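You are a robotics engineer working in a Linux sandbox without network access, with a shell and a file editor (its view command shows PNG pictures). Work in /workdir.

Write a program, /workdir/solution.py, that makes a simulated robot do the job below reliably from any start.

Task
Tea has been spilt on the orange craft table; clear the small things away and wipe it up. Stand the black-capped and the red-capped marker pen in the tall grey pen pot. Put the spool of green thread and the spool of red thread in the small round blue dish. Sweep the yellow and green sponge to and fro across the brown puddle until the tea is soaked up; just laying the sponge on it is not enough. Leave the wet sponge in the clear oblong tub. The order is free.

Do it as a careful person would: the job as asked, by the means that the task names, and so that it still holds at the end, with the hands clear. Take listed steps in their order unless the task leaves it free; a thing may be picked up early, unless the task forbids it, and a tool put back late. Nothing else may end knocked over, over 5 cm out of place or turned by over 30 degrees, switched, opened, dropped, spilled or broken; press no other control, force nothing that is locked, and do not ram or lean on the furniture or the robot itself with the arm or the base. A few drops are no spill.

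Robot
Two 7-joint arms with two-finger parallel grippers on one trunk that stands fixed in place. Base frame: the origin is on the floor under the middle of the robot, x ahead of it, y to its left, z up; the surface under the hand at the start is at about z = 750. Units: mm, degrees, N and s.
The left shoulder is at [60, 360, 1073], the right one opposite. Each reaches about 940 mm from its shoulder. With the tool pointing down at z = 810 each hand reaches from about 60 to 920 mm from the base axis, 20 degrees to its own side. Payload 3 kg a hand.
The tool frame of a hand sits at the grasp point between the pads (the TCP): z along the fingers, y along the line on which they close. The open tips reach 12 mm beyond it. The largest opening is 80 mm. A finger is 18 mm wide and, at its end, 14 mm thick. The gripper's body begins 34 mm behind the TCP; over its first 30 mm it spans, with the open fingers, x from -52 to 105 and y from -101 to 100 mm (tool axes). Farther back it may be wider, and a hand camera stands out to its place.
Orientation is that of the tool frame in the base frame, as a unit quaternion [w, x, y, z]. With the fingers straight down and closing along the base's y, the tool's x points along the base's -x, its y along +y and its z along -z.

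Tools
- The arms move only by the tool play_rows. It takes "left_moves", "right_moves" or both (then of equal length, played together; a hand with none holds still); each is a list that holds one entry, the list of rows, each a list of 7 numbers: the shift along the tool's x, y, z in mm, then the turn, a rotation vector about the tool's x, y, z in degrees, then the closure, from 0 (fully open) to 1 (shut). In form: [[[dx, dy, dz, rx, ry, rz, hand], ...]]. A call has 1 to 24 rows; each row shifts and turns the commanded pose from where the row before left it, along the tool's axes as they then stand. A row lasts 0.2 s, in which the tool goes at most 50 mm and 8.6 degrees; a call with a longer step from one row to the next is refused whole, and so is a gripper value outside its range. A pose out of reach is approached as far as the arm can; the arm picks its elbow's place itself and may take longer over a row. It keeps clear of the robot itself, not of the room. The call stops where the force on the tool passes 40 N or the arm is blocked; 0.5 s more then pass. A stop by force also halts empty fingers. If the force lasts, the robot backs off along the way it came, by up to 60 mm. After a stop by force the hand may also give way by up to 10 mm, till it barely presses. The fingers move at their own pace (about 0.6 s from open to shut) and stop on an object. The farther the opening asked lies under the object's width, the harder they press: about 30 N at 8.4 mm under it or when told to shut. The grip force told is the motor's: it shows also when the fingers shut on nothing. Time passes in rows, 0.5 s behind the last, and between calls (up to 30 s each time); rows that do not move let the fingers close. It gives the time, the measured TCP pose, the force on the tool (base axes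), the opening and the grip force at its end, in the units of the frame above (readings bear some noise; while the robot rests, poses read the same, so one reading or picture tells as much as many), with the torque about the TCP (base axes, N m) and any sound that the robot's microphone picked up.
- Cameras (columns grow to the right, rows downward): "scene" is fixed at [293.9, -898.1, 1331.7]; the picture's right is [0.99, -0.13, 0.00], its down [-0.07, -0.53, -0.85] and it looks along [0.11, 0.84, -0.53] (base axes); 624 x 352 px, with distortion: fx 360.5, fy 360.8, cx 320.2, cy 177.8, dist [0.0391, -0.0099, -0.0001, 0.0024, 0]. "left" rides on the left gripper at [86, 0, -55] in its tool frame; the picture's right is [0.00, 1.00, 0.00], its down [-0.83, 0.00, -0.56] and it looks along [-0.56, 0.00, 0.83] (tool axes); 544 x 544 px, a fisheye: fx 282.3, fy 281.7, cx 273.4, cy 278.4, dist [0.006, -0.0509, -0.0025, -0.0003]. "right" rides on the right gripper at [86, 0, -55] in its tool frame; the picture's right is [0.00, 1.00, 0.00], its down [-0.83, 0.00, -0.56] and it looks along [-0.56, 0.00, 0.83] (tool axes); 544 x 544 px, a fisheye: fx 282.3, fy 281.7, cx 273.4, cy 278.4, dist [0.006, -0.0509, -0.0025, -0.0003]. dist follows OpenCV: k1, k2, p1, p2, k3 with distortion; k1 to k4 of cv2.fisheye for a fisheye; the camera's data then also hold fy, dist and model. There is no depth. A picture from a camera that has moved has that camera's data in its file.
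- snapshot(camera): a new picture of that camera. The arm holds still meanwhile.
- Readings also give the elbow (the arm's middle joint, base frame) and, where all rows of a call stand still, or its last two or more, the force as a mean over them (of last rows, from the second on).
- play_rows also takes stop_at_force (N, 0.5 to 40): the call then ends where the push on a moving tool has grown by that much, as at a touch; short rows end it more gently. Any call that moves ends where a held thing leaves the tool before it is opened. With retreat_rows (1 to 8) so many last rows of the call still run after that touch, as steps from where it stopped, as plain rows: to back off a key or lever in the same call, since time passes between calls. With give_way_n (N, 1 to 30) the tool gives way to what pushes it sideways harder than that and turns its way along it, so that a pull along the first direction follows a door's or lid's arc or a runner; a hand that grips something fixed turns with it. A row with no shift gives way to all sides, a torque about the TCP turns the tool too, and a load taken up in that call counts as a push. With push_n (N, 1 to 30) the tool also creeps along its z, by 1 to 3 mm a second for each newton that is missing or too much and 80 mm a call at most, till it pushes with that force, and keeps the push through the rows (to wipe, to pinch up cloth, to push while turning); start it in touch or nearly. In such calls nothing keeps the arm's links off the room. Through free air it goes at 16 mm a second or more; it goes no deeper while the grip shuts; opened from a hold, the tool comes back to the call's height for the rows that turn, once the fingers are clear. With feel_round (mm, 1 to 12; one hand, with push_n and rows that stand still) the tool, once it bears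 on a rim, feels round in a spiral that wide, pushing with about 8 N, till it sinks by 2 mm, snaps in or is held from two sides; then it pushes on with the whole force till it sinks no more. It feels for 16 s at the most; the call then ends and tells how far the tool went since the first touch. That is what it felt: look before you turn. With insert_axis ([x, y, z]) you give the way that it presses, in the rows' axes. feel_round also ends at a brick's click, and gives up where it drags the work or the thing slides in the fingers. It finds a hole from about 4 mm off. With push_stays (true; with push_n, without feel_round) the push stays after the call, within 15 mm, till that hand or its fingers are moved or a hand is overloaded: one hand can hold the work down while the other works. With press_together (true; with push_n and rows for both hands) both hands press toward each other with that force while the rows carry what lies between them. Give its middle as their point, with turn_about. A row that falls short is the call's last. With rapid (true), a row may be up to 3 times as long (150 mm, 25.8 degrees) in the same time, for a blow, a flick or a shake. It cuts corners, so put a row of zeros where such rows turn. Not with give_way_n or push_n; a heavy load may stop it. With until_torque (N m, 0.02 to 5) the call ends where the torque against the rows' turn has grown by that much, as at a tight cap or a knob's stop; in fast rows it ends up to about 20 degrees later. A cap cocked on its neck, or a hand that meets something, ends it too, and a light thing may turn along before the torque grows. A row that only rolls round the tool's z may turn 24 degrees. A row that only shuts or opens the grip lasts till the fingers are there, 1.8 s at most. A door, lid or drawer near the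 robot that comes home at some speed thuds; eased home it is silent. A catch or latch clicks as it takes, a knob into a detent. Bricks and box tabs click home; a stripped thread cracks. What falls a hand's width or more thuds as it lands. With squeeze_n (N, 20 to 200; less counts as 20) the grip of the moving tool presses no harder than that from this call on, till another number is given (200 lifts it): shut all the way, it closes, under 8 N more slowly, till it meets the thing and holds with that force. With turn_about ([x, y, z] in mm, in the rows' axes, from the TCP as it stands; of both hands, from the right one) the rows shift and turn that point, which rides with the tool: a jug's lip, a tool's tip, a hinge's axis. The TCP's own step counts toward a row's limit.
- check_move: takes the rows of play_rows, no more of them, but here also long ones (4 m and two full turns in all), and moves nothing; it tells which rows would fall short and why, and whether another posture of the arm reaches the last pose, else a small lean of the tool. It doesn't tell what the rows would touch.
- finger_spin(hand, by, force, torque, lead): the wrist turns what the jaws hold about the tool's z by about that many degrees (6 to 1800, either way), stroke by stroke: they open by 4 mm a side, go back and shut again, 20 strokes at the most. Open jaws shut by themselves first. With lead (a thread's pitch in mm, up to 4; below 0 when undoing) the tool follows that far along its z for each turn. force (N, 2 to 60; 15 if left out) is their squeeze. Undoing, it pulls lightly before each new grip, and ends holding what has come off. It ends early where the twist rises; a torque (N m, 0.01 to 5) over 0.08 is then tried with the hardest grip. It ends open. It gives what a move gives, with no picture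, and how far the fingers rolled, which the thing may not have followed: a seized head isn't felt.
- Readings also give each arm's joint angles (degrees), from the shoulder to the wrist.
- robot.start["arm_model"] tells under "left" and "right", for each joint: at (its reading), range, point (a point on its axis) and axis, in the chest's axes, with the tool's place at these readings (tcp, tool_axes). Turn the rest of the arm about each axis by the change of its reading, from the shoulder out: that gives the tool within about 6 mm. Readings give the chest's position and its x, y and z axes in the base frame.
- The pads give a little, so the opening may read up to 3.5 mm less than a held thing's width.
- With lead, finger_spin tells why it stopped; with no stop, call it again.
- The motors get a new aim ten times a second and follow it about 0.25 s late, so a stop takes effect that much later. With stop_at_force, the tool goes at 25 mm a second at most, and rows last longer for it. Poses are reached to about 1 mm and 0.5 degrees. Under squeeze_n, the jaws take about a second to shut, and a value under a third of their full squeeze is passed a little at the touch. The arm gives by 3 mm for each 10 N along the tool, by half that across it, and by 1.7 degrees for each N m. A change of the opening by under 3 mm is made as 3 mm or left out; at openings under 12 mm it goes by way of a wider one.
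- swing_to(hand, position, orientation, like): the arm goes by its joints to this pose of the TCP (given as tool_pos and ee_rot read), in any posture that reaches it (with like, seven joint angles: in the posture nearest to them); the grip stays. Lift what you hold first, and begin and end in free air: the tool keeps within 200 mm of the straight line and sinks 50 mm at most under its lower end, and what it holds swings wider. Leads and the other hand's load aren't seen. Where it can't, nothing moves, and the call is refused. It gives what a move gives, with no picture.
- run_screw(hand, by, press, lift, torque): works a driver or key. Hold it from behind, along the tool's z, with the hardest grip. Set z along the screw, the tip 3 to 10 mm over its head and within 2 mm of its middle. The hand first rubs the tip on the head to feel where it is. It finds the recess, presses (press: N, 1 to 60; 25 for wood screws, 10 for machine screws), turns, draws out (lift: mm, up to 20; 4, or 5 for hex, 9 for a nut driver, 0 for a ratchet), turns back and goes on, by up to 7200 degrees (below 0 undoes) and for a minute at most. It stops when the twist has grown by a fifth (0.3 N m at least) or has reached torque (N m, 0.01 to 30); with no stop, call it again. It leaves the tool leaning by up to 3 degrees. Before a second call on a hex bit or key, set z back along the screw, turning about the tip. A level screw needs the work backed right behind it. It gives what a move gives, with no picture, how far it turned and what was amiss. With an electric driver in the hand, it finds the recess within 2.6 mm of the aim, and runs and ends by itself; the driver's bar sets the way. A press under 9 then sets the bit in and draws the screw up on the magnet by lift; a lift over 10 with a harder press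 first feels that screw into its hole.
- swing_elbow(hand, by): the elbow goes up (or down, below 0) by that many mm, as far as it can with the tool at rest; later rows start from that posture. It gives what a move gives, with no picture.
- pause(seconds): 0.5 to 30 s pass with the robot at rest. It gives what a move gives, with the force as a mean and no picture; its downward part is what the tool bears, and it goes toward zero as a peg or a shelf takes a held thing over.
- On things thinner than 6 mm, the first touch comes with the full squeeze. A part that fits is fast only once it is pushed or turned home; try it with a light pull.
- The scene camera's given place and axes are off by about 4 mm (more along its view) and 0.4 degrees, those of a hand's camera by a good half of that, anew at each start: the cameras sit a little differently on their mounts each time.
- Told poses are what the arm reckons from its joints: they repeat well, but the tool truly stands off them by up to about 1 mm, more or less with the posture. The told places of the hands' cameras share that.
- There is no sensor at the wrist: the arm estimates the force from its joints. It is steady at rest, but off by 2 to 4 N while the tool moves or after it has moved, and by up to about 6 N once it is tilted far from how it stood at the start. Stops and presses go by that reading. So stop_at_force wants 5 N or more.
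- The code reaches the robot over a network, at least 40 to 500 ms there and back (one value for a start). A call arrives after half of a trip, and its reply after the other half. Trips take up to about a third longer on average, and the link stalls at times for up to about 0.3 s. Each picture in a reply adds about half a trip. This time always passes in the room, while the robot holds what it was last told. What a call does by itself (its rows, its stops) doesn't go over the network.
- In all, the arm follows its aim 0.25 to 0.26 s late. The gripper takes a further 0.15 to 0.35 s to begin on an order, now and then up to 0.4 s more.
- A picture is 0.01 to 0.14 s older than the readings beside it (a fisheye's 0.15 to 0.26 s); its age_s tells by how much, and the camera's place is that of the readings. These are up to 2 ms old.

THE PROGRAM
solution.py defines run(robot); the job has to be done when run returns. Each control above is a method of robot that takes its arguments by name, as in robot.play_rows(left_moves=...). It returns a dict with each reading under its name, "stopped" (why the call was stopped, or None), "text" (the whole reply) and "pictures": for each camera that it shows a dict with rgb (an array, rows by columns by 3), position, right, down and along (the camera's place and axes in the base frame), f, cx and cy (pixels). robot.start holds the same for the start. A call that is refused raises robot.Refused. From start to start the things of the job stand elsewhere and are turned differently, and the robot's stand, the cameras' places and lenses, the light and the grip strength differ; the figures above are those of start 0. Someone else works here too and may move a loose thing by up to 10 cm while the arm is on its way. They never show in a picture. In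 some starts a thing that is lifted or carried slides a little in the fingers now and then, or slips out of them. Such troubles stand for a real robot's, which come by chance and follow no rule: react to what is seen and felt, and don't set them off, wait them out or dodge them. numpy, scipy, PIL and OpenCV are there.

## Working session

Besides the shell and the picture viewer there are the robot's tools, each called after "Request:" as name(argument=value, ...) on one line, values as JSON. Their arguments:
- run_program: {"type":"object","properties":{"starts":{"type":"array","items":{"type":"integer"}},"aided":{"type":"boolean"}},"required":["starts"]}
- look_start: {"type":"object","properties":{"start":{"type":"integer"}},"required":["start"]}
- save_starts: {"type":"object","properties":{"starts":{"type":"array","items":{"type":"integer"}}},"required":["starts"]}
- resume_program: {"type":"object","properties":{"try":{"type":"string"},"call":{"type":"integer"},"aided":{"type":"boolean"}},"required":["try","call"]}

Start 0 reads:
clock: 0.0
left_tool_pos: [486.5, 236.8, 1104.1]
left_ee_rot: [-0.001, -0.001, 1.0, 0.0]
left_ft_force: [0.0, 0.0, 0.0]
left_wrist_torque: [0.0, 0.0, 0.0]
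left_width: 79.9
left_finger_force: 0.1
left_joint angles: [6.7, -19.5, 8.6, 134.3, 3.2, 65.2, 13.5]
left_elbow: [29.9, 351.2, 1397.8]
right_tool_pos: [576.6, -219.7, 1113.9]
right_ee_rot: [0.0, 0.0, 1.0, 0.0]
right_ft_force: [0.0, 0.0, 0.0]
right_wrist_torque: [0.0, 0.0, 0.0]
right_width: 79.9
right_finger_force: 0.1
right_joint angles: [8.9, -3.8, 6.1, 116.6, 0.5, 67.2, 14.8]
right_elbow: [119.0, -342.0, 1394.2]
chest position: [0.1, 0.0, 1073.0]
chest axes: [[1.0, 0.0004, 0.0], [-0.0004, 1.0, 0.0], [0.0, 0.0, 1.0]]
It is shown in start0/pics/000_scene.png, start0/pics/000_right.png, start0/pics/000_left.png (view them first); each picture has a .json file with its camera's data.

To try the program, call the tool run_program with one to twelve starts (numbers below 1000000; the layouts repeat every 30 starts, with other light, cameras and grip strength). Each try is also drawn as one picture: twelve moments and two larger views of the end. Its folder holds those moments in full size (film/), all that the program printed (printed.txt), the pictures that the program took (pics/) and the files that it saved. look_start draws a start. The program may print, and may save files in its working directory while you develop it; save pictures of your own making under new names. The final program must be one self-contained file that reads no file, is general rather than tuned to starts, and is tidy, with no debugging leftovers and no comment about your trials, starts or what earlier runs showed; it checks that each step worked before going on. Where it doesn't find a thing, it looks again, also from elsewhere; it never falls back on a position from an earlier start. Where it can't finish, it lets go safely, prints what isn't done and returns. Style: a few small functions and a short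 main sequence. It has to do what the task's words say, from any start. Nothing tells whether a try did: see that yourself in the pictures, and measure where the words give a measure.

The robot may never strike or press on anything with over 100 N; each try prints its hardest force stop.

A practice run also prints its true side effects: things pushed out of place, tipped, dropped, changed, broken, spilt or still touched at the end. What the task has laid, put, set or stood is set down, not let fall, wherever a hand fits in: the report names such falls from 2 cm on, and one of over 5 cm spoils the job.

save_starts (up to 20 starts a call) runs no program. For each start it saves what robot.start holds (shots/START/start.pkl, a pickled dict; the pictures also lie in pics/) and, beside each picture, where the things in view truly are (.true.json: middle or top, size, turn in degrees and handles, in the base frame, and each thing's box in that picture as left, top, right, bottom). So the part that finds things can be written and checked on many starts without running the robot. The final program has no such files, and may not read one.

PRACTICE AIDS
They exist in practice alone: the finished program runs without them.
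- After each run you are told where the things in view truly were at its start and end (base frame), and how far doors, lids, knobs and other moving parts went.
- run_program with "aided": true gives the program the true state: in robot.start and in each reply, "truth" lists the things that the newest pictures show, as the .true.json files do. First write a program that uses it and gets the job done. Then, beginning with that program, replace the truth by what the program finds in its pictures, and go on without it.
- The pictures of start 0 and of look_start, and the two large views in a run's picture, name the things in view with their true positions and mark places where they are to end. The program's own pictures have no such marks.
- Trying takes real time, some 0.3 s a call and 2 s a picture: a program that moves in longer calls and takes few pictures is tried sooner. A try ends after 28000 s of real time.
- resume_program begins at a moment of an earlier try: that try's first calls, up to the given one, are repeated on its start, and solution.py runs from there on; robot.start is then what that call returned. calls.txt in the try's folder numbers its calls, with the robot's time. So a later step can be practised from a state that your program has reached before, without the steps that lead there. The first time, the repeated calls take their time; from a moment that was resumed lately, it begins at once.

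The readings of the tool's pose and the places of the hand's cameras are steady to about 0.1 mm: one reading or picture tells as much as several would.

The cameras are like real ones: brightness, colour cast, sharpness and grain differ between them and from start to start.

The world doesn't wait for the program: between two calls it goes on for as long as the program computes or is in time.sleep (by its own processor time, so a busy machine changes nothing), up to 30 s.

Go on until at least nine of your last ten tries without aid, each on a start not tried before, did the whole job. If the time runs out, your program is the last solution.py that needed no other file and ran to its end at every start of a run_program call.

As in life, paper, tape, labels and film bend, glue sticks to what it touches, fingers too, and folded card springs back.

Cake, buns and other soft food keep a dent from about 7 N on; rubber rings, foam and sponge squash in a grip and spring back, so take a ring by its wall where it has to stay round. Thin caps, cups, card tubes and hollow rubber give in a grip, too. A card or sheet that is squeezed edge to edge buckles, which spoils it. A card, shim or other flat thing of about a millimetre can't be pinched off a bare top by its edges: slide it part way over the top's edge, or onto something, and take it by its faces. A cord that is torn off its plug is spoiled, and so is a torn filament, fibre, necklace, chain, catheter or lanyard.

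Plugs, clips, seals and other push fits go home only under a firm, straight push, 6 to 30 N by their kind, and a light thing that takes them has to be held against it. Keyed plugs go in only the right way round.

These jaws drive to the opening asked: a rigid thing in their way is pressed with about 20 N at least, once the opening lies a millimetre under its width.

```bash
cd /workdir; ls -laR . | head -50; cat start0/pics/*.json; nproc; free -g; python3 -c "import cv2, numpy, scipy, sys; print(cv2.__version__, numpy.__version__, scipy.__version__, sys.version)"
```

```text
.:
total 16
drwxr-xr-x  4 agent agent 4096 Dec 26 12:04 .
drwxr-xr-x 22 root  root  4096 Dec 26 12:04 ..
drwxr-xr-x  2 agent agent 4096 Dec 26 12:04 pics
drwxr-xr-x  3 agent agent 4096 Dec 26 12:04 start0

./pics:
total 8
drwxr-xr-x 2 agent agent 4096 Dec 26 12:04 .
drwxr-xr-x 4 agent agent 4096 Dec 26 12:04 ..

./start0:
total 12
drwxr-xr-x 3 agent agent 4096 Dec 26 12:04 .
drwxr-xr-x 4 agent agent 4096 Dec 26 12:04 ..
drwxr-xr-x 2 agent agent 4096 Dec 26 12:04 pics

./start0/pics:
total 1148
drwxr-xr-x 2 agent agent   4096 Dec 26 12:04 .
drwxr-xr-x 3 agent agent   4096 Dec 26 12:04 ..
-rw-r--r-- 1 agent agent    270 Jan  1  1970 000_left.json
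-rw-r--r-- 1 agent agent 356092 Jan  1  1970 000_left.png
-rw-r--r-- 1 agent agent    271 Jan  1  1970 000_right.json
-rw-r--r-- 1 agent agent 447483 Jan  1  1970 000_right.png
-rw-r--r-- 1 agent agent    274 Jan  1  1970 000_scene.json
-rw-r--r-- 1 agent agent 345825 Jan  1  1970 000_scene.png
{"position": [400.1, 237.0, 1158.2], "right": [-0.0027, 1.0, 0.0002], "down": [0.8282, 0.0021, 0.5605], "along": [0.5605, 0.0017, -0.8282], "f": 282.3, "cx": 273.4, "cy": 278.4, "fy": 281.7, "dist": [0.006, -0.0509, -0.0025, -0.0003], "model": "fisheye", "age_s": 0.232}{"position": [490.8, -219.8, 1168.8], "right": [-0.0019, 1.0, 0.0001], "down": [0.8275, 0.0015, 0.5616], "along": [0.5616, 0.0011, -0.8275], "f": 282.3, "cx": 273.4, "cy": 278.4, "fy": 281.7, "dist": [0.006, -0.0509, -0.0025, -0.0003], "model": "fisheye", "age_s": 0.189}{"position": [293.9, -898.1, 1331.7], "right": [0.9919, -0.1273, 0.0], "down": [-0.0675, -0.5256, -0.848], "along": [0.108, 0.8411, -0.5299], "f": 360.5, "cx": 320.2, "cy": 177.8, "fy": 360.8, "dist": [0.0391, -0.0099, -0.0001, 0.0024, 0], "model": "radial", "age_s": 0.105}2
               total        used        free      shared  buff/cache   available
Mem:               3           0           3           0           0           3
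Swap:              0           0           0
4.12.0 2.3.5 1.16.1 3.13.15 (main, Aug  5 2026, 12:25:43) [GCC 15.3.0]
```

View /workdir/start0/pics/000_scene.png

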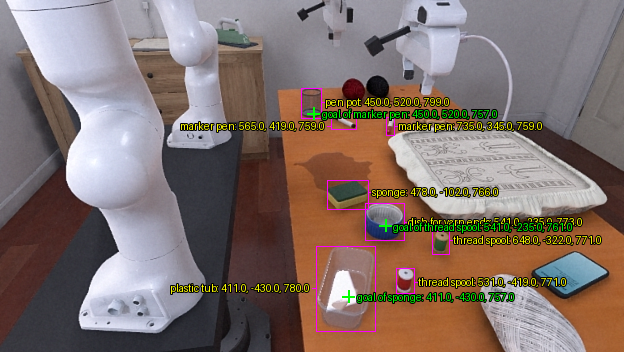

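View /workdir/start0/pics/000_right.png

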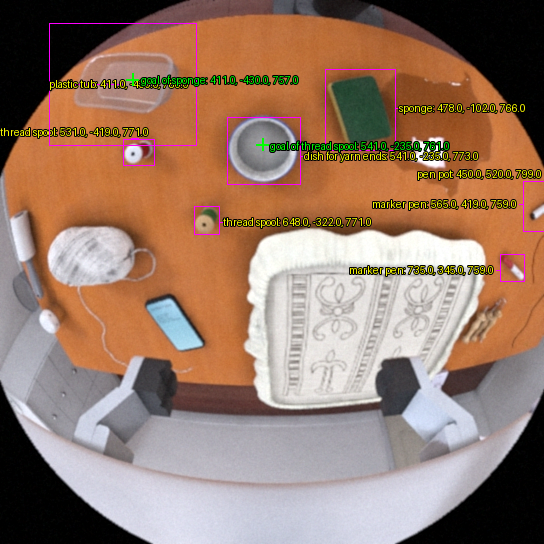

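View /workdir/start0/pics/000_left.png

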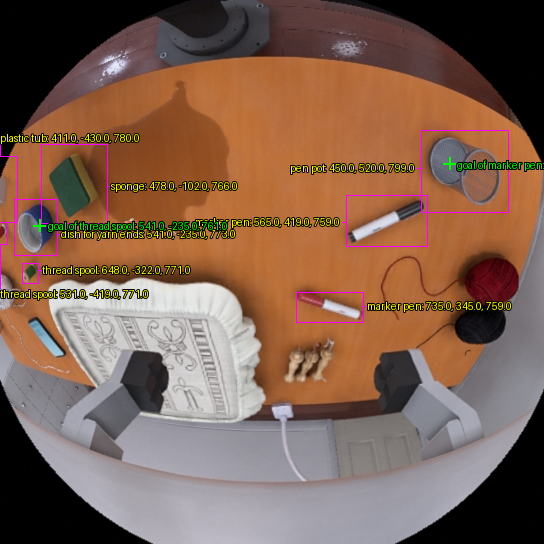

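Request:
save_starts(starts=[0,1,2,3,4,5,6,7,8,9,10,11,12,13,14,15,16,17,18,19])

```text
shots/0: start.pkl, pics/000_scene.true.json, pics/000_right.true.json, pics/000_left.true.json
shots/1: start.pkl, pics/000_scene.true.json, pics/000_right.true.json, pics/000_left.true.json
shots/2: start.pkl, pics/000_scene.true.json, pics/000_right.true.json, pics/000_left.true.json
shots/3: start.pkl, pics/000_scene.true.json, pics/000_right.true.json, pics/000_left.true.json
shots/4: start.pkl, pics/000_scene.true.json, pics/000_right.true.json, pics/000_left.true.json
shots/5: start.pkl, pics/000_scene.true.json, pics/000_right.true.json, pics/000_left.true.json
shots/6: start.pkl, pics/000_scene.true.json, pics/000_right.true.json, pics/000_left.true.json
shots/7: start.pkl, pics/000_scene.true.json, pics/000_right.true.json, pics/000_left.true.json
shots/8: start.pkl, pics/000_scene.true.json, pics/000_right.true.json, pics/000_left.true.json
shots/9: start.pkl, pics/000_scene.true.json, pics/000_right.true.json, pics/000_left.true.json
shots/10: start.pkl, pics/000_scene.true.json, pics/000_right.true.json, pics/000_left.true.json
shots/11: start.pkl, pics/000_scene.true.json, pics/000_right.true.json, pics/000_left.true.json
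shots/12: start.pkl, pics/000_scene.true.json, pics/000_right.true.json, pics/000_left.true.json
shots/13: start.pkl, pics/000_scene.true.json, pics/000_right.true.json, pics/000_left.true.json
shots/14: start.pkl, pics/000_scene.true.json, pics/000_right.true.json, pics/000_left.true.json
shots/15: start.pkl, pics/000_scene.true.json, pics/000_right.true.json, pics/000_left.true.json
shots/16: start.pkl, pics/000_scene.true.json, pics/000_right.true.json, pics/000_left.true.json
shots/17: start.pkl, pics/000_scene.true.json, pics/000_right.true.json, pics/000_left.true.json
shots/18: start.pkl, pics/000_scene.true.json, pics/000_right.true.json, pics/000_left.true.json
shots/19: start.pkl, pics/000_scene.true.json, pics/000_right.true.json, pics/000_left.true.json
```

```bash
cd /workdir; ls -la shots/0 shots/0/pics; cat shots/0/pics/000_scene.true.json; echo; python3 -c "
import pickle
d=pickle.load(open('shots/0/start.pkl','rb'))
for k,v in d.items():
    if k=='pictures':
        for c,p in v.items():
            print(c,{a:(b if a!='rgb' else b.shape) for a,b in p.items()})
    else: print(k,':',v)
"
```

```text
shots/0:
total 2396
drwxr-xr-x  3 agent agent    4096 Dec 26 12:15 .
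drwxr-xr-x 22 agent agent    4096 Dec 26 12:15 ..
drwxr-xr-x  2 agent agent    4096 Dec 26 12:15 pics
-rw-r--r--  1 agent agent 2439508 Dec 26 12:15 start.pkl

shots/0/pics:
total 1172
drwxr-xr-x 2 agent agent   4096 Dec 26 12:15 .
drwxr-xr-x 3 agent agent   4096 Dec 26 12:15 ..
-rw-r--r-- 1 agent agent    270 Jan  1  1970 000_left.json
-rw-r--r-- 1 agent agent 358238 Jan  1  1970 000_left.png
-rw-r--r-- 1 agent agent   1425 Jan  1  1970 000_left.true.json
-rw-r--r-- 1 agent agent    271 Jan  1  1970 000_right.json
-rw-r--r-- 1 agent agent 457505 Jan  1  1970 000_right.png
-rw-r--r-- 1 agent agent   1431 Jan  1  1970 000_right.true.json
-rw-r--r-- 1 agent agent    274 Jan  1  1970 000_scene.json
-rw-r--r-- 1 agent agent 345860 Jan  1  1970 000_scene.png
-rw-r--r-- 1 agent agent   1433 Jan  1  1970 000_scene.true.json
{"time_s": 0.0, "things": [{"name": "marker pen", "centre": [565.0, 419.0, 759.0], "size": [135.0, 20.0, 18.0], "yaw": 120.0, "tilt": 0, "foot_top_z": [750.0, 768.0], "box": [331, 113, 356, 129]}, {"name": "pen pot", "centre": [450.0, 520.0, 799.0], "size": [80.0, 80.0, 98.0], "yaw": -155.0, "tilt": 0, "foot_top_z": [750.0, 848.0], "box": [301, 88, 321, 118]}, {"name": "marker pen", "centre": [735.0, 345.0, 759.0], "size": [135.0, 20.0, 18.0], "yaw": -113.0, "tilt": 0, "foot_top_z": [750.0, 768.0], "box": [386, 117, 394, 135]}, {"name": "thread spool", "centre": [648.0, -322.0, 771.0], "size": [28.0, 28.0, 43.0], "yaw": 12.0, "tilt": 0, "foot_top_z": [750.0, 793.0], "box": [432, 231, 449, 254]}, {"name": "dish for yarn ends", "centre": [541.0, -235.0, 773.0], "size": [90.0, 88.0, 46.0], "yaw": -80.0, "tilt": 0, "foot_top_z": [750.0, 796.0], "box": [365, 203, 404, 240]}, {"name": "thread spool", "centre": [531.0, -419.0, 771.0], "size": [28.0, 28.0, 43.0], "yaw":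 -148.0, "tilt": 0, "foot_top_z": [750.0, 793.0], "box": [396, 268, 414, 293]}, {"name": "sponge", "centre": [478.0, -102.0, 766.0], "corners": [[426.0, -89.0, 779.0], [446.0, -145.0, 767.0], [530.0, -115.0, 779.0], [510.0, -58.0, 767.0]], "top_z": 782.0, "box": [327, 180, 368, 209]}, {"name": "plastic tub", "centre": [411.0, -430.0, 780.0], "size": [162.0, 90.0, 61.0], "yaw": 69.0, "tilt": 0, "foot_top_z": [750.0, 811.0], "box": [316, 246, 375, 331]}]}
stopped : None
text : clock: 0.0
left_tool_pos: [486.5, 236.8, 1104.1]
left_ee_rot: [-0.001, -0.001, 1.0, 0.0]
left_ft_force: [0.0, 0.0, 0.0]
left_wrist_torque: [0.0, 0.0, 0.0]
left_width: 79.9
left_finger_force: 0.1
left_joint angles: [6.7, -19.5, 8.6, 134.3, 3.2, 65.2, 13.5]
left_elbow: [29.9, 351.2, 1397.8]
right_tool_pos: [576.6, -219.7, 1113.9]
right_ee_rot: [0.0, 0.0, 1.0, 0.0]
right_ft_force: [0.0, 0.0, 0.0]
right_wrist_torque: [0.0, 0.0, 0.0]
right_width: 79.9
right_finger_force: 0.1
right_joint angles: [8.9, -3.8, 6.1, 116.6, 0.5, 67.2, 14.8]
right_elbow: [119.0, -342.0, 1394.2]
chest position: [0.1, 0.0, 1073.0]
chest axes: [[1.0, 0.0004, 0.0], [-0.0004, 1.0, 0.0], [0.0, 0.0, 1.0]]
clock : 0.0
left_tool_pos : [486.5, 236.8, 1104.1]
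left_ee_rot : [-0.001, -0.001, 1.0, 0.0]
left_ft_force : [0.0, 0.0, 0.0]
left_wrist_torque : [0.0, 0.0, 0.0]
left_width : 79.9
left_finger_force : 0.1
left_joint angles : [6.7, -19.5, 8.6, 134.3, 3.2, 65.2, 13.5]
left_elbow : [29.9, 351.2, 1397.8]
right_tool_pos : [576.6, -219.7, 1113.9]
right_ee_rot : [0.0, 0.0, 1.0, 0.0]
right_ft_force : [0.0, 0.0, 0.0]
right_wrist_torque : [0.0, 0.0, 0.0]
right_width : 79.9
right_finger_force : 0.1
right_joint angles : [8.9, -3.8, 6.1, 116.6, 0.5, 67.2, 14.8]
right_elbow : [119.0, -342.0, 1394.2]
chest position : [0.1, 0.0, 1073.0]
chest axes : [[1.0, 0.0004, 0.0], [-0.0004, 1.0, 0.0], [0.0, 0.0, 1.0]]
scene {'position': array([ 293.9, -898.1, 1331.7]), 'right': array([ 0.9919, -0.1273,  0.    ]), 'down': array([-0.0675, -0.5256, -0.848 ]), 'along': array([ 0.108 ,  0.8411, -0.5299]), 'f': 360.5, 'cx': 320.2, 'cy': 177.8, 'fy': 360.8, 'dist': array([ 0.0391, -0.0099, -0.0001,  0.0024,  0.    ]), 'model': 'radial', 'age_s': 0.105, 'rgb': (352, 624, 3)}
right {'position': array([ 490.8, -219.8, 1168.8]), 'right': array([-1.9e-03,  1.0e+00,  1.0e-04]), 'down': array([0.8275, 0.0015, 0.5616]), 'along': array([ 0.5616,  0.0011, -0.8275]), 'f': 282.3, 'cx': 273.4, 'cy': 278.4, 'fy': 281.7, 'dist': array([ 0.006 , -0.0509, -0.0025, -0.0003]), 'model': 'fisheye', 'age_s': 0.189, 'rgb': (544, 544, 3)}
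left {'position': array([ 400.1,  237. , 1158.2]), 'right': array([-2.7e-03,  1.0e+00,  2.0e-04]), 'down': array([0.8282, 0.0021, 0.5605]), 'along': array([ 0.5605,  0.0017, -0.8282]), 'f': 282.3, 'cx': 273.4, 'cy': 278.4, 'fy': 281.7, 'dist': array([ 0.006 , -0.0509, -0.0025, -0.0003]), 'model': 'fisheye', 'age_s': 0.232, 'rgb': (544, 544, 3)}
arm_model : {'left': {'at': [6.71, -19.53, 8.63, 134.26, 3.15, 65.18, 13.55], 'range': [[-164.0, 164.0], [-99.0, 99.0], [-164.0, 164.0], [6.0, 174.0], [-164.0, 164.0], [-33.0, 179.0], [-209.0, 119.0]], 'point': [[60.0, 360.0, 0.0], [60.0, 360.0, 0.0], [-44.9, 372.3, 297.8], [30.0, 351.1, 325.1], [401.3, 257.1, 238.1], [401.3, 257.1, 238.1], [486.7, 236.6, 131.0]], 'axis': [[0.0, 0.0, -1.0], [0.1168, 0.9932, 0.0], [0.332, -0.039, -0.9425], [0.2559, 0.9654, 0.0502], [-0.8819, 0.2119, 0.421], [0.2337, 0.9723, 0.0002], [0.0013, -0.0006, 1.0]], 'slides': [False, False, False, False, False, False, False], 'tcp': [486.6, 236.7, 31.0], 'tool_axes': [[-1.0, -0.0006, 0.0013], [-0.0006, 1.0, 0.0006], [-0.0013, 0.0006, -1.0]]}, 'right': {'at': [8.91, -3.83, 6.08, 116.63, 0.47, 67.17, 14.81], 'range': [[-164.0, 164.0], [-99.0, 99.0], [-164.0, 164.0], [6.0, 174.0], [-164.0, 164.0], [-33.0, 179.0], [-209.0, 119.0]], 'point': [[60.0, -360.0, 0.0], [60.0, -360.0, 0.0], [39.2, -363.3, 315.3], [118.7, -342.0, 320.8], [491.6, -242.7, 247.9], [491.6, -242.7, 247.9], [576.7, -220.1, 140.9]], 'axis': [[0.0, 0.0, 1.0], [-0.1549, 0.9879, 0.0], [-0.0659, -0.0103, 0.9978], [-0.2585, 0.966, -0.0071], [0.8911, 0.2356, -0.3878], [-0.2554, 0.9668, 0.0006], [0.0001, 0.0006, -1.0]], 'slides': [False, False, False, False, False, False, False], 'tcp': [576.7, -220.1, 40.9], 'tool_axes': [[-1.0, 0.0002, -0.0001], [0.0002, 1.0, 0.0006], [0.0001, 0.0006, -1.0]]}}
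```

Request:
save_starts(starts=[20,21,22,23,24,25,26,27,28,29,30,31,32,33,34,35,36,37,38,39])

```text
shots/20: start.pkl, pics/000_scene.true.json, pics/000_right.true.json, pics/000_left.true.json
shots/21: start.pkl, pics/000_scene.true.json, pics/000_right.true.json, pics/000_left.true.json
shots/22: start.pkl, pics/000_scene.true.json, pics/000_right.true.json, pics/000_left.true.json
shots/23: start.pkl, pics/000_scene.true.json, pics/000_right.true.json, pics/000_left.true.json
shots/24: start.pkl, pics/000_scene.true.json, pics/000_right.true.json, pics/000_left.true.json
shots/25: start.pkl, pics/000_scene.true.json, pics/000_right.true.json, pics/000_left.true.json
shots/26: start.pkl, pics/000_scene.true.json, pics/000_right.true.json, pics/000_left.true.json
shots/27: start.pkl, pics/000_scene.true.json, pics/000_right.true.json, pics/000_left.true.json
shots/28: start.pkl, pics/000_scene.true.json, pics/000_right.true.json, pics/000_left.true.json
shots/29: start.pkl, pics/000_scene.true.json, pics/000_right.true.json, pics/000_left.true.json
shots/30: start.pkl, pics/000_scene.true.json, pics/000_right.true.json, pics/000_left.true.json
shots/31: start.pkl, pics/000_scene.true.json, pics/000_right.true.json, pics/000_left.true.json
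shots/32: start.pkl, pics/000_scene.true.json, pics/000_right.true.json, pics/000_left.true.json
shots/33: start.pkl, pics/000_scene.true.json, pics/000_right.true.json, pics/000_left.true.json
shots/34: start.pkl, pics/000_scene.true.json, pics/000_right.true.json, pics/000_left.true.json
shots/35: start.pkl, pics/000_scene.true.json, pics/000_right.true.json, pics/000_left.true.json
shots/36: start.pkl, pics/000_scene.true.json, pics/000_right.true.json, pics/000_left.true.json
shots/37: start.pkl, pics/000_scene.true.json, pics/000_right.true.json, pics/000_left.true.json
shots/38: start.pkl, pics/000_scene.true.json, pics/000_right.true.json, pics/000_left.true.json
shots/39: start.pkl, pics/000_scene.true.json, pics/000_right.true.json, pics/000_left.true.json
```

```bash
cd /workdir; mkdir -p dev view; cat > dev/table.py <<'E'
import json,glob,pickle,sys
for s in range(40):
    th={}
    out=[]
    for c in ['scene','left','right']:
        try: t=json.load(open(f'shots/{s}/pics/000_{c}.true.json'))
        except: continue
        for x in t['things']:
            th[(x['name'],tuple(x['centre']))]=x
    d=pickle.load(open(f'shots/{s}/start.pkl','rb'))
    print(s,d['left_tool_pos'],d['right_tool_pos'],d['pictures']['scene']['position'])
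    for k in sorted(th):
        x=th[k]
        print('    ',x['name'],x['centre'],x.get('size'),x.get('yaw'),x.get('foot_top_z'),x.get('corners',''),x.get('top_z',''))
E
python3 dev/table.py | head -150
python3 -c "
from PIL import Image
for k in range(3):
    W=Image.new('RGB',(624*3,352*4))
    for i in range(12):
        s=k*12+i
        W.paste(Image.open(f'shots/{s}/pics/000_scene.png'),(624*(i%3),352*(i//3)))
    W.save(f'view/scenes{k}.png')
"
```

```text
0 [486.5, 236.8, 1104.1] [576.6, -219.7, 1113.9] [ 293.9 -898.1 1331.7]
     dish for yarn ends [541.0, -235.0, 773.0] [90.0, 88.0, 46.0] -80.0 [750.0, 796.0]  
     marker pen [565.0, 419.0, 759.0] [135.0, 20.0, 18.0] 120.0 [750.0, 768.0]  
     marker pen [735.0, 345.0, 759.0] [135.0, 20.0, 18.0] -113.0 [750.0, 768.0]  
     pen pot [450.0, 520.0, 799.0] [80.0, 80.0, 98.0] -155.0 [750.0, 848.0]  
     plastic tub [411.0, -430.0, 780.0] [162.0, 90.0, 61.0] 69.0 [750.0, 811.0]  
     sponge [478.0, -102.0, 766.0] None None None [[426.0, -89.0, 779.0], [446.0, -145.0, 767.0], [530.0, -115.0, 779.0], [510.0, -58.0, 767.0]] 782.0
     thread spool [531.0, -419.0, 771.0] [28.0, 28.0, 43.0] -148.0 [750.0, 793.0]  
     thread spool [648.0, -322.0, 771.0] [28.0, 28.0, 43.0] 12.0 [750.0, 793.0]  
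1 [532.1, 133.5, 1084.2] [537.0, -321.4, 1079.3] [  38.8  710.4 1339.8]
     dish for yarn ends [737.0, -349.0, 773.0] [90.0, 88.0, 46.0] -17.0 [750.0, 796.0]  
     marker pen [637.0, 184.0, 759.0] [135.0, 20.0, 18.0] -152.0 [750.0, 768.0]  
     marker pen [685.0, 356.0, 759.0] [135.0, 20.0, 18.0] -17.0 [750.0, 768.0]  
     pen pot [523.0, 417.0, 799.0] [80.0, 80.0, 98.0] -31.0 [750.0, 848.0]  
     plastic tub [586.0, -567.0, 780.0] [162.0, 90.0, 61.0] -77.0 [750.0, 811.0]  
     sponge [622.0, -325.0, 766.0] None None None [[589.0, -368.0, 779.0], [649.0, -372.0, 753.0], [655.0, -282.0, 753.0], [595.0, -278.0, 767.0]] 782.0
     thread spool [626.0, -40.0, 771.0] [28.0, 28.0, 43.0] 171.0 [750.0, 793.0]  
     thread spool [733.0, -175.0, 771.0] [28.0, 28.0, 43.0] -100.0 [750.0, 793.0]  
2 [637.4, 252.3, 1155.3] [618.3, -223.2, 1136.4] [  768.5 -1059.5  1275.8]
     dish for yarn ends [575.0, -377.0, 773.0] [90.0, 88.0, 46.0] 66.0 [750.0, 796.0]  
     marker pen [617.0, 503.0, 759.0] [135.0, 20.0, 18.0] -177.0 [750.0, 768.0]  
     marker pen [735.0, 246.0, 759.0] [135.0, 20.0, 18.0] 25.0 [750.0, 768.0]  
     pen pot [751.0, 464.0, 799.0] [80.0, 80.0, 98.0] -76.0 [750.0, 848.0]  
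     plastic tub [593.0, -557.0, 780.0] [162.0, 90.0, 61.0] -71.0 [750.0, 811.0]  
     sponge [578.0, -173.0, 766.0] None None None [[531.0, -200.0, 753.0], [621.0, -206.0, 779.0], [625.0, -146.0, 753.0], [535.0, -140.0, 753.0]] 782.0
     thread spool [606.0, -100.0, 771.0] [28.0, 28.0, 43.0] -93.0 [750.0, 793.0]  
     thread spool [657.0, -286.0, 771.0] [28.0, 28.0, 43.0] 143.0 [750.0, 793.0]  
3 [529.3, 221.9, 1147.9] [545.5, -270.0, 1074.6] [ -18.5 -871.5 1300.9]
     dish for yarn ends [676.0, -315.0, 773.0] [90.0, 88.0, 46.0] -9.0 [750.0, 796.0]  
     marker pen [627.0, 223.0, 759.0] [135.0, 20.0, 18.0] 6.0 [750.0, 768.0]  
     marker pen [753.0, 340.0, 759.0] [135.0, 20.0, 18.0] -32.0 [750.0, 768.0]  
     pen pot [734.0, 631.0, 799.0] [80.0, 80.0, 98.0] 36.0 [750.0, 848.0]  
     plastic tub [724.0, -526.0, 780.0] [162.0, 90.0, 61.0] 130.0 [750.0, 811.0]  
     sponge [652.0, -108.0, 766.0] None None None [[605.0, -134.0, 779.0], [658.0, -161.0, 767.0], [699.0, -82.0, 779.0], [646.0, -54.0, 767.0]] 782.0
     thread spool [542.0, -171.0, 771.0] [28.0, 28.0, 43.0] -116.0 [750.0, 793.0]  
     thread spool [548.0, -323.0, 771.0] [28.0, 28.0, 43.0] 2.0 [750.0, 793.0]  
4 [644.8, 243.0, 1059.2] [537.8, -256.3, 1090.9] [ -58.8 -863.5 1310.5]
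     dish for yarn ends [603.0, -336.0, 773.0] [90.0, 88.0, 46.0] -109.0 [750.0, 796.0]  
     marker pen [454.0, 315.0, 759.0] [135.0, 20.0, 18.0] 61.0 [750.0, 768.0]  
     marker pen [646.0, 164.0, 759.0] [135.0, 20.0, 18.0] 63.0 [750.0, 768.0]  
     pen pot [421.0, 640.0, 799.0] [80.0, 80.0, 98.0] 155.0 [750.0, 848.0]  
     plastic tub [479.0, -491.0, 780.0] [162.0, 90.0, 61.0] -25.0 [750.0, 811.0]  
     punch needle [949.0, 364.0, 764.0] [136.0, 30.0, 30.0] 168.0 [743.0, 785.0]  
     punch needle [951.0, 333.0, 764.0] [132.0, 30.0, 30.0] 171.0 [743.0, 785.0]  
     sponge [428.0, -211.0, 766.0] None None None [[380.0, -186.0, 767.0], [424.0, -265.0, 779.0], [476.0, -236.0, 753.0], [432.0, -157.0, 753.0]] 782.0
     thread spool [526.0, -250.0, 771.0] [28.0, 28.0, 43.0] 167.0 [750.0, 793.0]  
     thread spool [586.0, 0.0, 771.0] [28.0, 28.0, 43.0] -107.0 [750.0, 793.0]  
     yarn skein [745.0, -505.0, 798.0] [196.0, 103.0, 96.0] 90.0 [750.0, 846.0]  
5 [614.0, 165.5, 1063.5] [489.5, -277.0, 1163.3] [ 321.  -998.  1191.7]
     dish for yarn ends [693.0, -537.0, 773.0] [90.0, 88.0, 46.0] 101.0 [750.0, 796.0]  
     marker pen [757.0, 184.0, 759.0] [135.0, 20.0, 18.0] -159.0 [750.0, 768.0]  
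     marker pen [850.0, 350.0, 759.0] [135.0, 20.0, 18.0] -153.0 [750.0, 768.0]  
     pen pot [706.0, 513.0, 799.0] [80.0, 80.0, 98.0] -105.0 [750.0, 848.0]  
     plastic tub [586.0, -361.0, 780.0] [162.0, 90.0, 61.0] 132.0 [750.0, 811.0]  
     sponge [755.0, -113.0, 766.0] None None None [[701.0, -113.0, 767.0], [776.0, -162.0, 779.0], [809.0, -112.0, 753.0], [734.0, -63.0, 753.0]] 782.0
     thread spool [682.0, -210.0, 771.0] [28.0, 28.0, 43.0] -30.0 [750.0, 793.0]  
     thread spool [910.0, -398.0, 771.0] [28.0, 28.0, 43.0] -151.0 [750.0, 793.0]  
6 [568.1, 380.8, 1123.8] [608.9, -138.3, 1099.9] [ 223.  -939.4 1231.4]
     dish for yarn ends [568.0, -441.0, 773.0] [90.0, 88.0, 46.0] -168.0 [750.0, 796.0]  
     marker pen [478.0, 257.0, 759.0] [135.0, 20.0, 18.0] 4.0 [750.0, 768.0]  
     marker pen [511.0, 437.0, 759.0] [135.0, 20.0, 18.0] 126.0 [750.0, 768.0]  
     pen pot [486.0, 580.0, 799.0] [80.0, 80.0, 98.0] -6.0 [750.0, 848.0]  
     plastic tub [408.0, -230.0, 780.0] [162.0, 90.0, 61.0] -174.0 [750.0, 811.0]  
     sponge [370.0, -56.0, 766.0] None None None [[323.0, -83.0, 753.0], [377.0, -109.0, 753.0], [417.0, -29.0, 767.0], [363.0, -2.0, 753.0]] 782.0
     thread spool [443.0, 48.0, 771.0] [28.0, 28.0, 43.0] -38.0 [750.0, 793.0]  
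     thread spool [703.0, -213.0, 771.0] [28.0, 28.0, 43.0] -160.0 [750.0, 793.0]  
7 [407.1, 54.3, 1098.5] [539.6, -316.3, 1077.4] [  139.2 -1120.5  1125.1]
     dish for yarn ends [456.0, -482.0, 773.0] [90.0, 88.0, 46.0] -113.0 [750.0, 796.0]  
     embroidery frame [795.0, -130.0, 787.0] [497.0, 483.0, 75.0] 90.0 [750.0, 825.0]  
     marker pen [373.0, 364.0, 759.0] [135.0, 20.0, 18.0] 119.0 [750.0, 768.0]  
     marker pen [567.0, 194.0, 759.0] [135.0, 20.0, 18.0] -44.0 [750.0, 768.0]  
     pen pot [389.0, 536.0, 799.0] [80.0, 80.0, 98.0] -68.0 [750.0, 848.0]  
     plastic tub [336.0, -630.0, 780.0] [162.0, 90.0, 61.0] 6.0 [750.0, 811.0]  
     sponge [301.0, -179.0, 766.0] None None None [[260.0, -214.0, 779.0], [318.0, -230.0, 779.0], [342.0, -144.0, 779.0], [284.0, -128.0, 767.0]] 782.0
     thread spool [474.0, -105.0, 771.0] [28.0, 28.0, 43.0] -56.0 [750.0, 793.0]  
     thread spool [602.0, -445.0, 771.0] [28.0, 28.0, 43.0] 145.0 [750.0, 793.0]  
     yarn skein [595.0, -655.0, 798.0] [196.0, 103.0, 96.0] 90.0 [750.0, 846.0]  
8 [560.7, 307.1, 1164.0] [604.9, -303.6, 1072.2] [  354.3 -1047.2  1148.1]
     dish for yarn ends [784.0, -283.0, 773.0] [90.0, 88.0, 46.0] 89.0 [750.0, 796.0]  
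     marker pen [684.0, 220.0, 759.0] [135.0, 20.0, 18.0] 47.0 [750.0, 768.0]  
     marker pen [784.0, 530.0, 759.0] [135.0, 20.0, 18.0] 126.0 [750.0, 768.0]  
     pen pot [654.0, 691.0, 799.0] [80.0, 80.0, 98.0] 159.0 [750.0, 848.0]  
     plastic tub [674.0, -553.0, 780.0] [162.0, 90.0, 61.0] -46.0 [750.0, 811.0]  
     sponge [778.0, -104.0, 766.0] None None None [[728.0, -124.0, 753.0], [816.0, -142.0, 753.0], [828.0, -84.0, 753.0], [740.0, -65.0, 779.0]] 782.0
     thread spool [604.0, -63.0, 771.0] [28.0, 28.0, 43.0] -130.0 [750.0, 793.0]  
     thread spool [931.0, -325.0, 771.0] [28.0, 28.0, 43.0] 63.0 [750.0, 793.0]  
9 [646.8, 190.8, 1128.5] [604.2, -296.0, 1063.0] [  67.3 -933.9 1324.1]
     dish for yarn ends [669.0, -356.0, 773.0] [90.0, 88.0, 46.0] 95.0 [750.0, 796.0]  
     marker pen [623.0, 339.0, 759.0] [135.0, 20.0, 18.0] 112.0 [750.0, 768.0]  
     marker pen [777.0, 307.0, 759.0] [135.0, 20.0, 18.0] 57.0 [750.0, 768.0]  
     pen pot [734.0, 509.0, 799.0] [80.0, 80.0, 98.0] 30.0 [750.0, 848.0]  
     plastic tub [726.0, -565.0, 780.0] [162.0, 90.0, 61.0] 123.0 [750.0, 811.0]  
     sponge [562.0, -161.0, 766.0] None None None [[508.0, -165.0, 753.0], [545.0, -212.0, 767.0], [616.0, -157.0, 779.0], [579.0, -110.0, 753.0]] 782.0
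     thread spool [693.0, -211.0, 771.0] [28.0, 28.0, 43.0] 85.0 [750.0, 793.0]  
     thread spool [890.0, -393.0, 771.0] [28.0, 28.0, 43.0] 28.0 [750.0, 793.0]  
10 [505.7, 251.1, 1104.4] [642.0, -276.5, 1107.4] [1178.4 -761.6 1355.3]
     dish for yarn ends [604.0, -510.0, 773.0] [90.0, 88.0, 46.0] 167.0 [750.0, 796.0]  
     marker pen [595.0, 259.0, 759.0] [135.0, 20.0, 18.0] 8.0 [750.0, 768.0]  
     marker pen [753.0, 502.0, 759.0] [135.0, 20.0, 18.0] -120.0 [750.0, 768.0]  
     pen pot [622.0, 655.0, 799.0] [80.0, 80.0, 98.0] 18.0 [750.0, 848.0]  
     plastic tub [610.0, -359.0, 780.0] [162.0, 90.0, 61.0] 6.0 [750.0, 811.0]  
     sponge [742.0, -70.0, 766.0] None None None [[701.0, -105.0, 779.0], [759.0, -121.0, 779.0], [783.0, -35.0, 779.0], [725.0, -19.0, 779.0]] 782.0
     thread spool [640.0, -115.0, 771.0] [28.0, 28.0, 43.0] 45.0 [750.0, 793.0]  
     thread spool [662.0, -52.0, 771.0] [28.0, 28.0, 43.0] 79.0 [750.0, 793.0]  
11 [512.7, 143.0, 1070.0] [502.4, -288.5, 1114.0] [1137.6 -847.1 1302. ]
     dish for yarn ends [668.0, -366.0, 773.0] [90.0, 88.0, 46.0] 86.0 [750.0, 796.0]  
     marker pen [567.0, 151.0, 759.0] [135.0, 20.0, 18.0] 120.0 [750.0, 768.0]  
     marker pen [643.0, 303.0, 759.0] [135.0, 20.0, 18.0] 118.0 [750.0, 768.0]  
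     pen pot [552.0, 665.0, 799.0] [80.0, 80.0, 98.0] 1.0 [750.0, 848.0]  
     plastic tub [702.0, -517.0, 780.0] [162.0, 90.0, 61.0] 178.0 [750.0, 811.0]  
     sponge [563.0, -141.0, 766.0] None None None [[520.0, -109.0, 767.0], [550.0, -193.0, 779.0], [606.0, -173.0, 753.0], [576.0, -88.0, 753.0]] 782.0
     thread spool [570.0, -34.0, 771.0] [28.0, 28.0, 43.0] 19.0 [750.0, 793.0]  
     thread spool [816.0, -282.0, 771.0] [28.0, 28.0, 43.0] -26.0 [750.0, 793.0]  
12 [654.5, 198.8, 1142.0] [558.1, -330.9, 1118.6] [1387.   667.1 1175. ]
     dish for yarn ends [718.0, -558.0, 773.0] [90.0, 88.0, 46.0] -142.0 [750.0, 796.0]  
     marker pen [684.0, 123.0, 759.0] [135.0, 20.0, 18.0] 91.0 [750.0, 768.0]  
     marker pen [761.0, 255.0, 759.0] [135.0, 20.0, 18.0] 122.0 [750.0, 768.0]  
     pen pot [613.0, 463.0, 799.0] [80.0, 80.0, 98.0] 160.0 [750.0, 848.0]  
     plastic tub [805.0, -366.0, 780.0] [162.0, 90.0, 61.0] -116.0 [750.0, 811.0]  
     sponge [788.0, -205.0, 766.0] None None None [[734.0, -204.0, 753.0], [766.0, -254.0, 767.0], [842.0, -206.0, 779.0], [810.0, -156.0, 753.0]] 782.0
     thread spool [635.0, -30.0, 771.0] [28.0, 28.0, 43.0] -103.0 [750.0, 793.0]  
     thread spool [838.0, -81.0, 771.0] [28.0, 28.0, 43.0] -94.0 [750.0, 793.0]  
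13 [466.2, 220.9, 1073.9] [619.2, -201.1, 1159.8] [ 214.3 -897.1 1112.7]
     dish for yarn ends [676.0, -468.0, 773.0] [90.0, 88.0, 46.0] 93.0 [750.0, 796.0]  
     marker pen [710.0, 205.0, 759.0] [135.0, 20.0, 18.0] 1.0 [750.0, 768.0]  
     marker pen [826.0, 404.0, 759.0] [135.0, 20.0, 18.0] -135.0 [750.0, 768.0]  
     pen pot [643.0, 642.0, 799.0] [80.0, 80.0, 98.0] -98.0 [750.0, 848.0]  
     plastic tub [630.0, -300.0, 780.0] [162.0, 90.0, 61.0] 90.0 [750.0, 811.0]  
     sponge [757.0, -231.0, 766.0] None None None [[703.0, -236.0, 767.0], [782.0, -279.0, 779.0], [811.0, -226.0, 767.0], [732.0, -183.0, 753.0]] 782.0
     thread spool [722.0, -312.0, 771.0] [28.0, 28.0, 43.0] 100.0 [750.0, 793.0]  
     thread spool [801.0, 73.0, 771.0] [28.0, 28.0, 43.0] 89.0 [750.0, 793.0]  
14 [525.0, 243.5, 1089.8] [616.1, -268.1, 1152.1] [1009.3 1020.1 1364.2]
     dish for yarn ends [694.0, -327.0, 773.0] [90.0, 88.0, 46.0] -75.0 [750.0, 796.0]  
     marker pen [539.0, 251.0, 759.0] [135.0, 20.0, 18.0] -78.0 [750.0, 768.0]  
     marker pen [730.0, 121.0, 759.0] [135.0, 20.0, 18.0] -64.0 [750.0, 768.0]  
     pen pot [691.0, 662.0, 799.0] [80.0, 80.0, 98.0] 157.0 [750.0, 848.0]  
     plastic tub [542.0, -315.0, 780.0] [162.0, 90.0, 61.0] 6.0 [750.0, 811.0]  
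     sponge [751.0, -74.0, 766.0] None None None [[719.0, -30.0, 753.0], [723.0, -120.0, 753.0], [783.0, -117.0, 753.0], [779.0, -27.0, 779.0]] 782.0
     thread spool [598.0, -148.0, 771.0] [28.0, 28.0, 43.0] 179.0 [750.0, 793.0]  
     thread spool [682.0, -174.0, 771.0] [28.0, 28.0, 43.0] 179.0 [750.0, 793.0]  
15 [539.2, 100.9, 1142.6] [484.9, -275.7, 1065.0] [1050.5  861.5 1203. ]
     dish for yarn ends [600.0, -411.0, 773.0] [90.0, 88.0, 46.0] -51.0 [750.0, 796.0]  
     marker pen [799.0, 93.0, 759.0] [135.0, 20.0, 18.0] -64.0 [750.0, 768.0]  
     marker pen [839.0, 316.0, 759.0] [135.0, 20.0, 18.0] 2.0 [750.0, 768.0]  
     pen pot [559.0, 448.0, 799.0] [80.0, 80.0, 98.0] -58.0 [750.0, 848.0]  
     plastic tub [655.0, -641.0, 780.0] [162.0, 90.0, 61.0] 158.0 [750.0, 811.0]  
     sponge [618.0, -136.0, 766.0] None None None [[565.0, -143.0, 779.0], [645.0, -183.0, 767.0], [671.0, -129.0, 779.0], [591.0, -89.0, 779.0]] 782.0
     thread spool [771.0, -115.0, 771.0] [28.0, 28.0, 43.0] -111.0 [750.0, 793.0]  
     thread spool [807.0, -362.0, 771.0] [28.0, 28.0, 43.0] 30.0 [750.0, 793.0]  
16 [534.3, 204.9, 1101.5] [465.8, -276.8, 1144.9] [1187.7  944.1 1248.7]Traceback (most recent call last):
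  File "/workdir/dev/table.py", line 14, in <module>
    print('    ',x['name'],x['centre'],x.get('size'),x.get('yaw'),x.get('foot_top_z'),x.get('corners',''),x.get('top_z',''))
    ~~~~~^^^^^^^^^^^^^^^^^^^^^^^^^^^^^^^^^^^^^^^^^^^^^^^^^^^^^^^^^^^^^^^^^^^^^^^^^^^^^^^^^^^^^^^^^^^^^^^^^^^^^^^^^^^^^^^^^^^
BrokenPipeError: [Errno 32] Broken pipe
```

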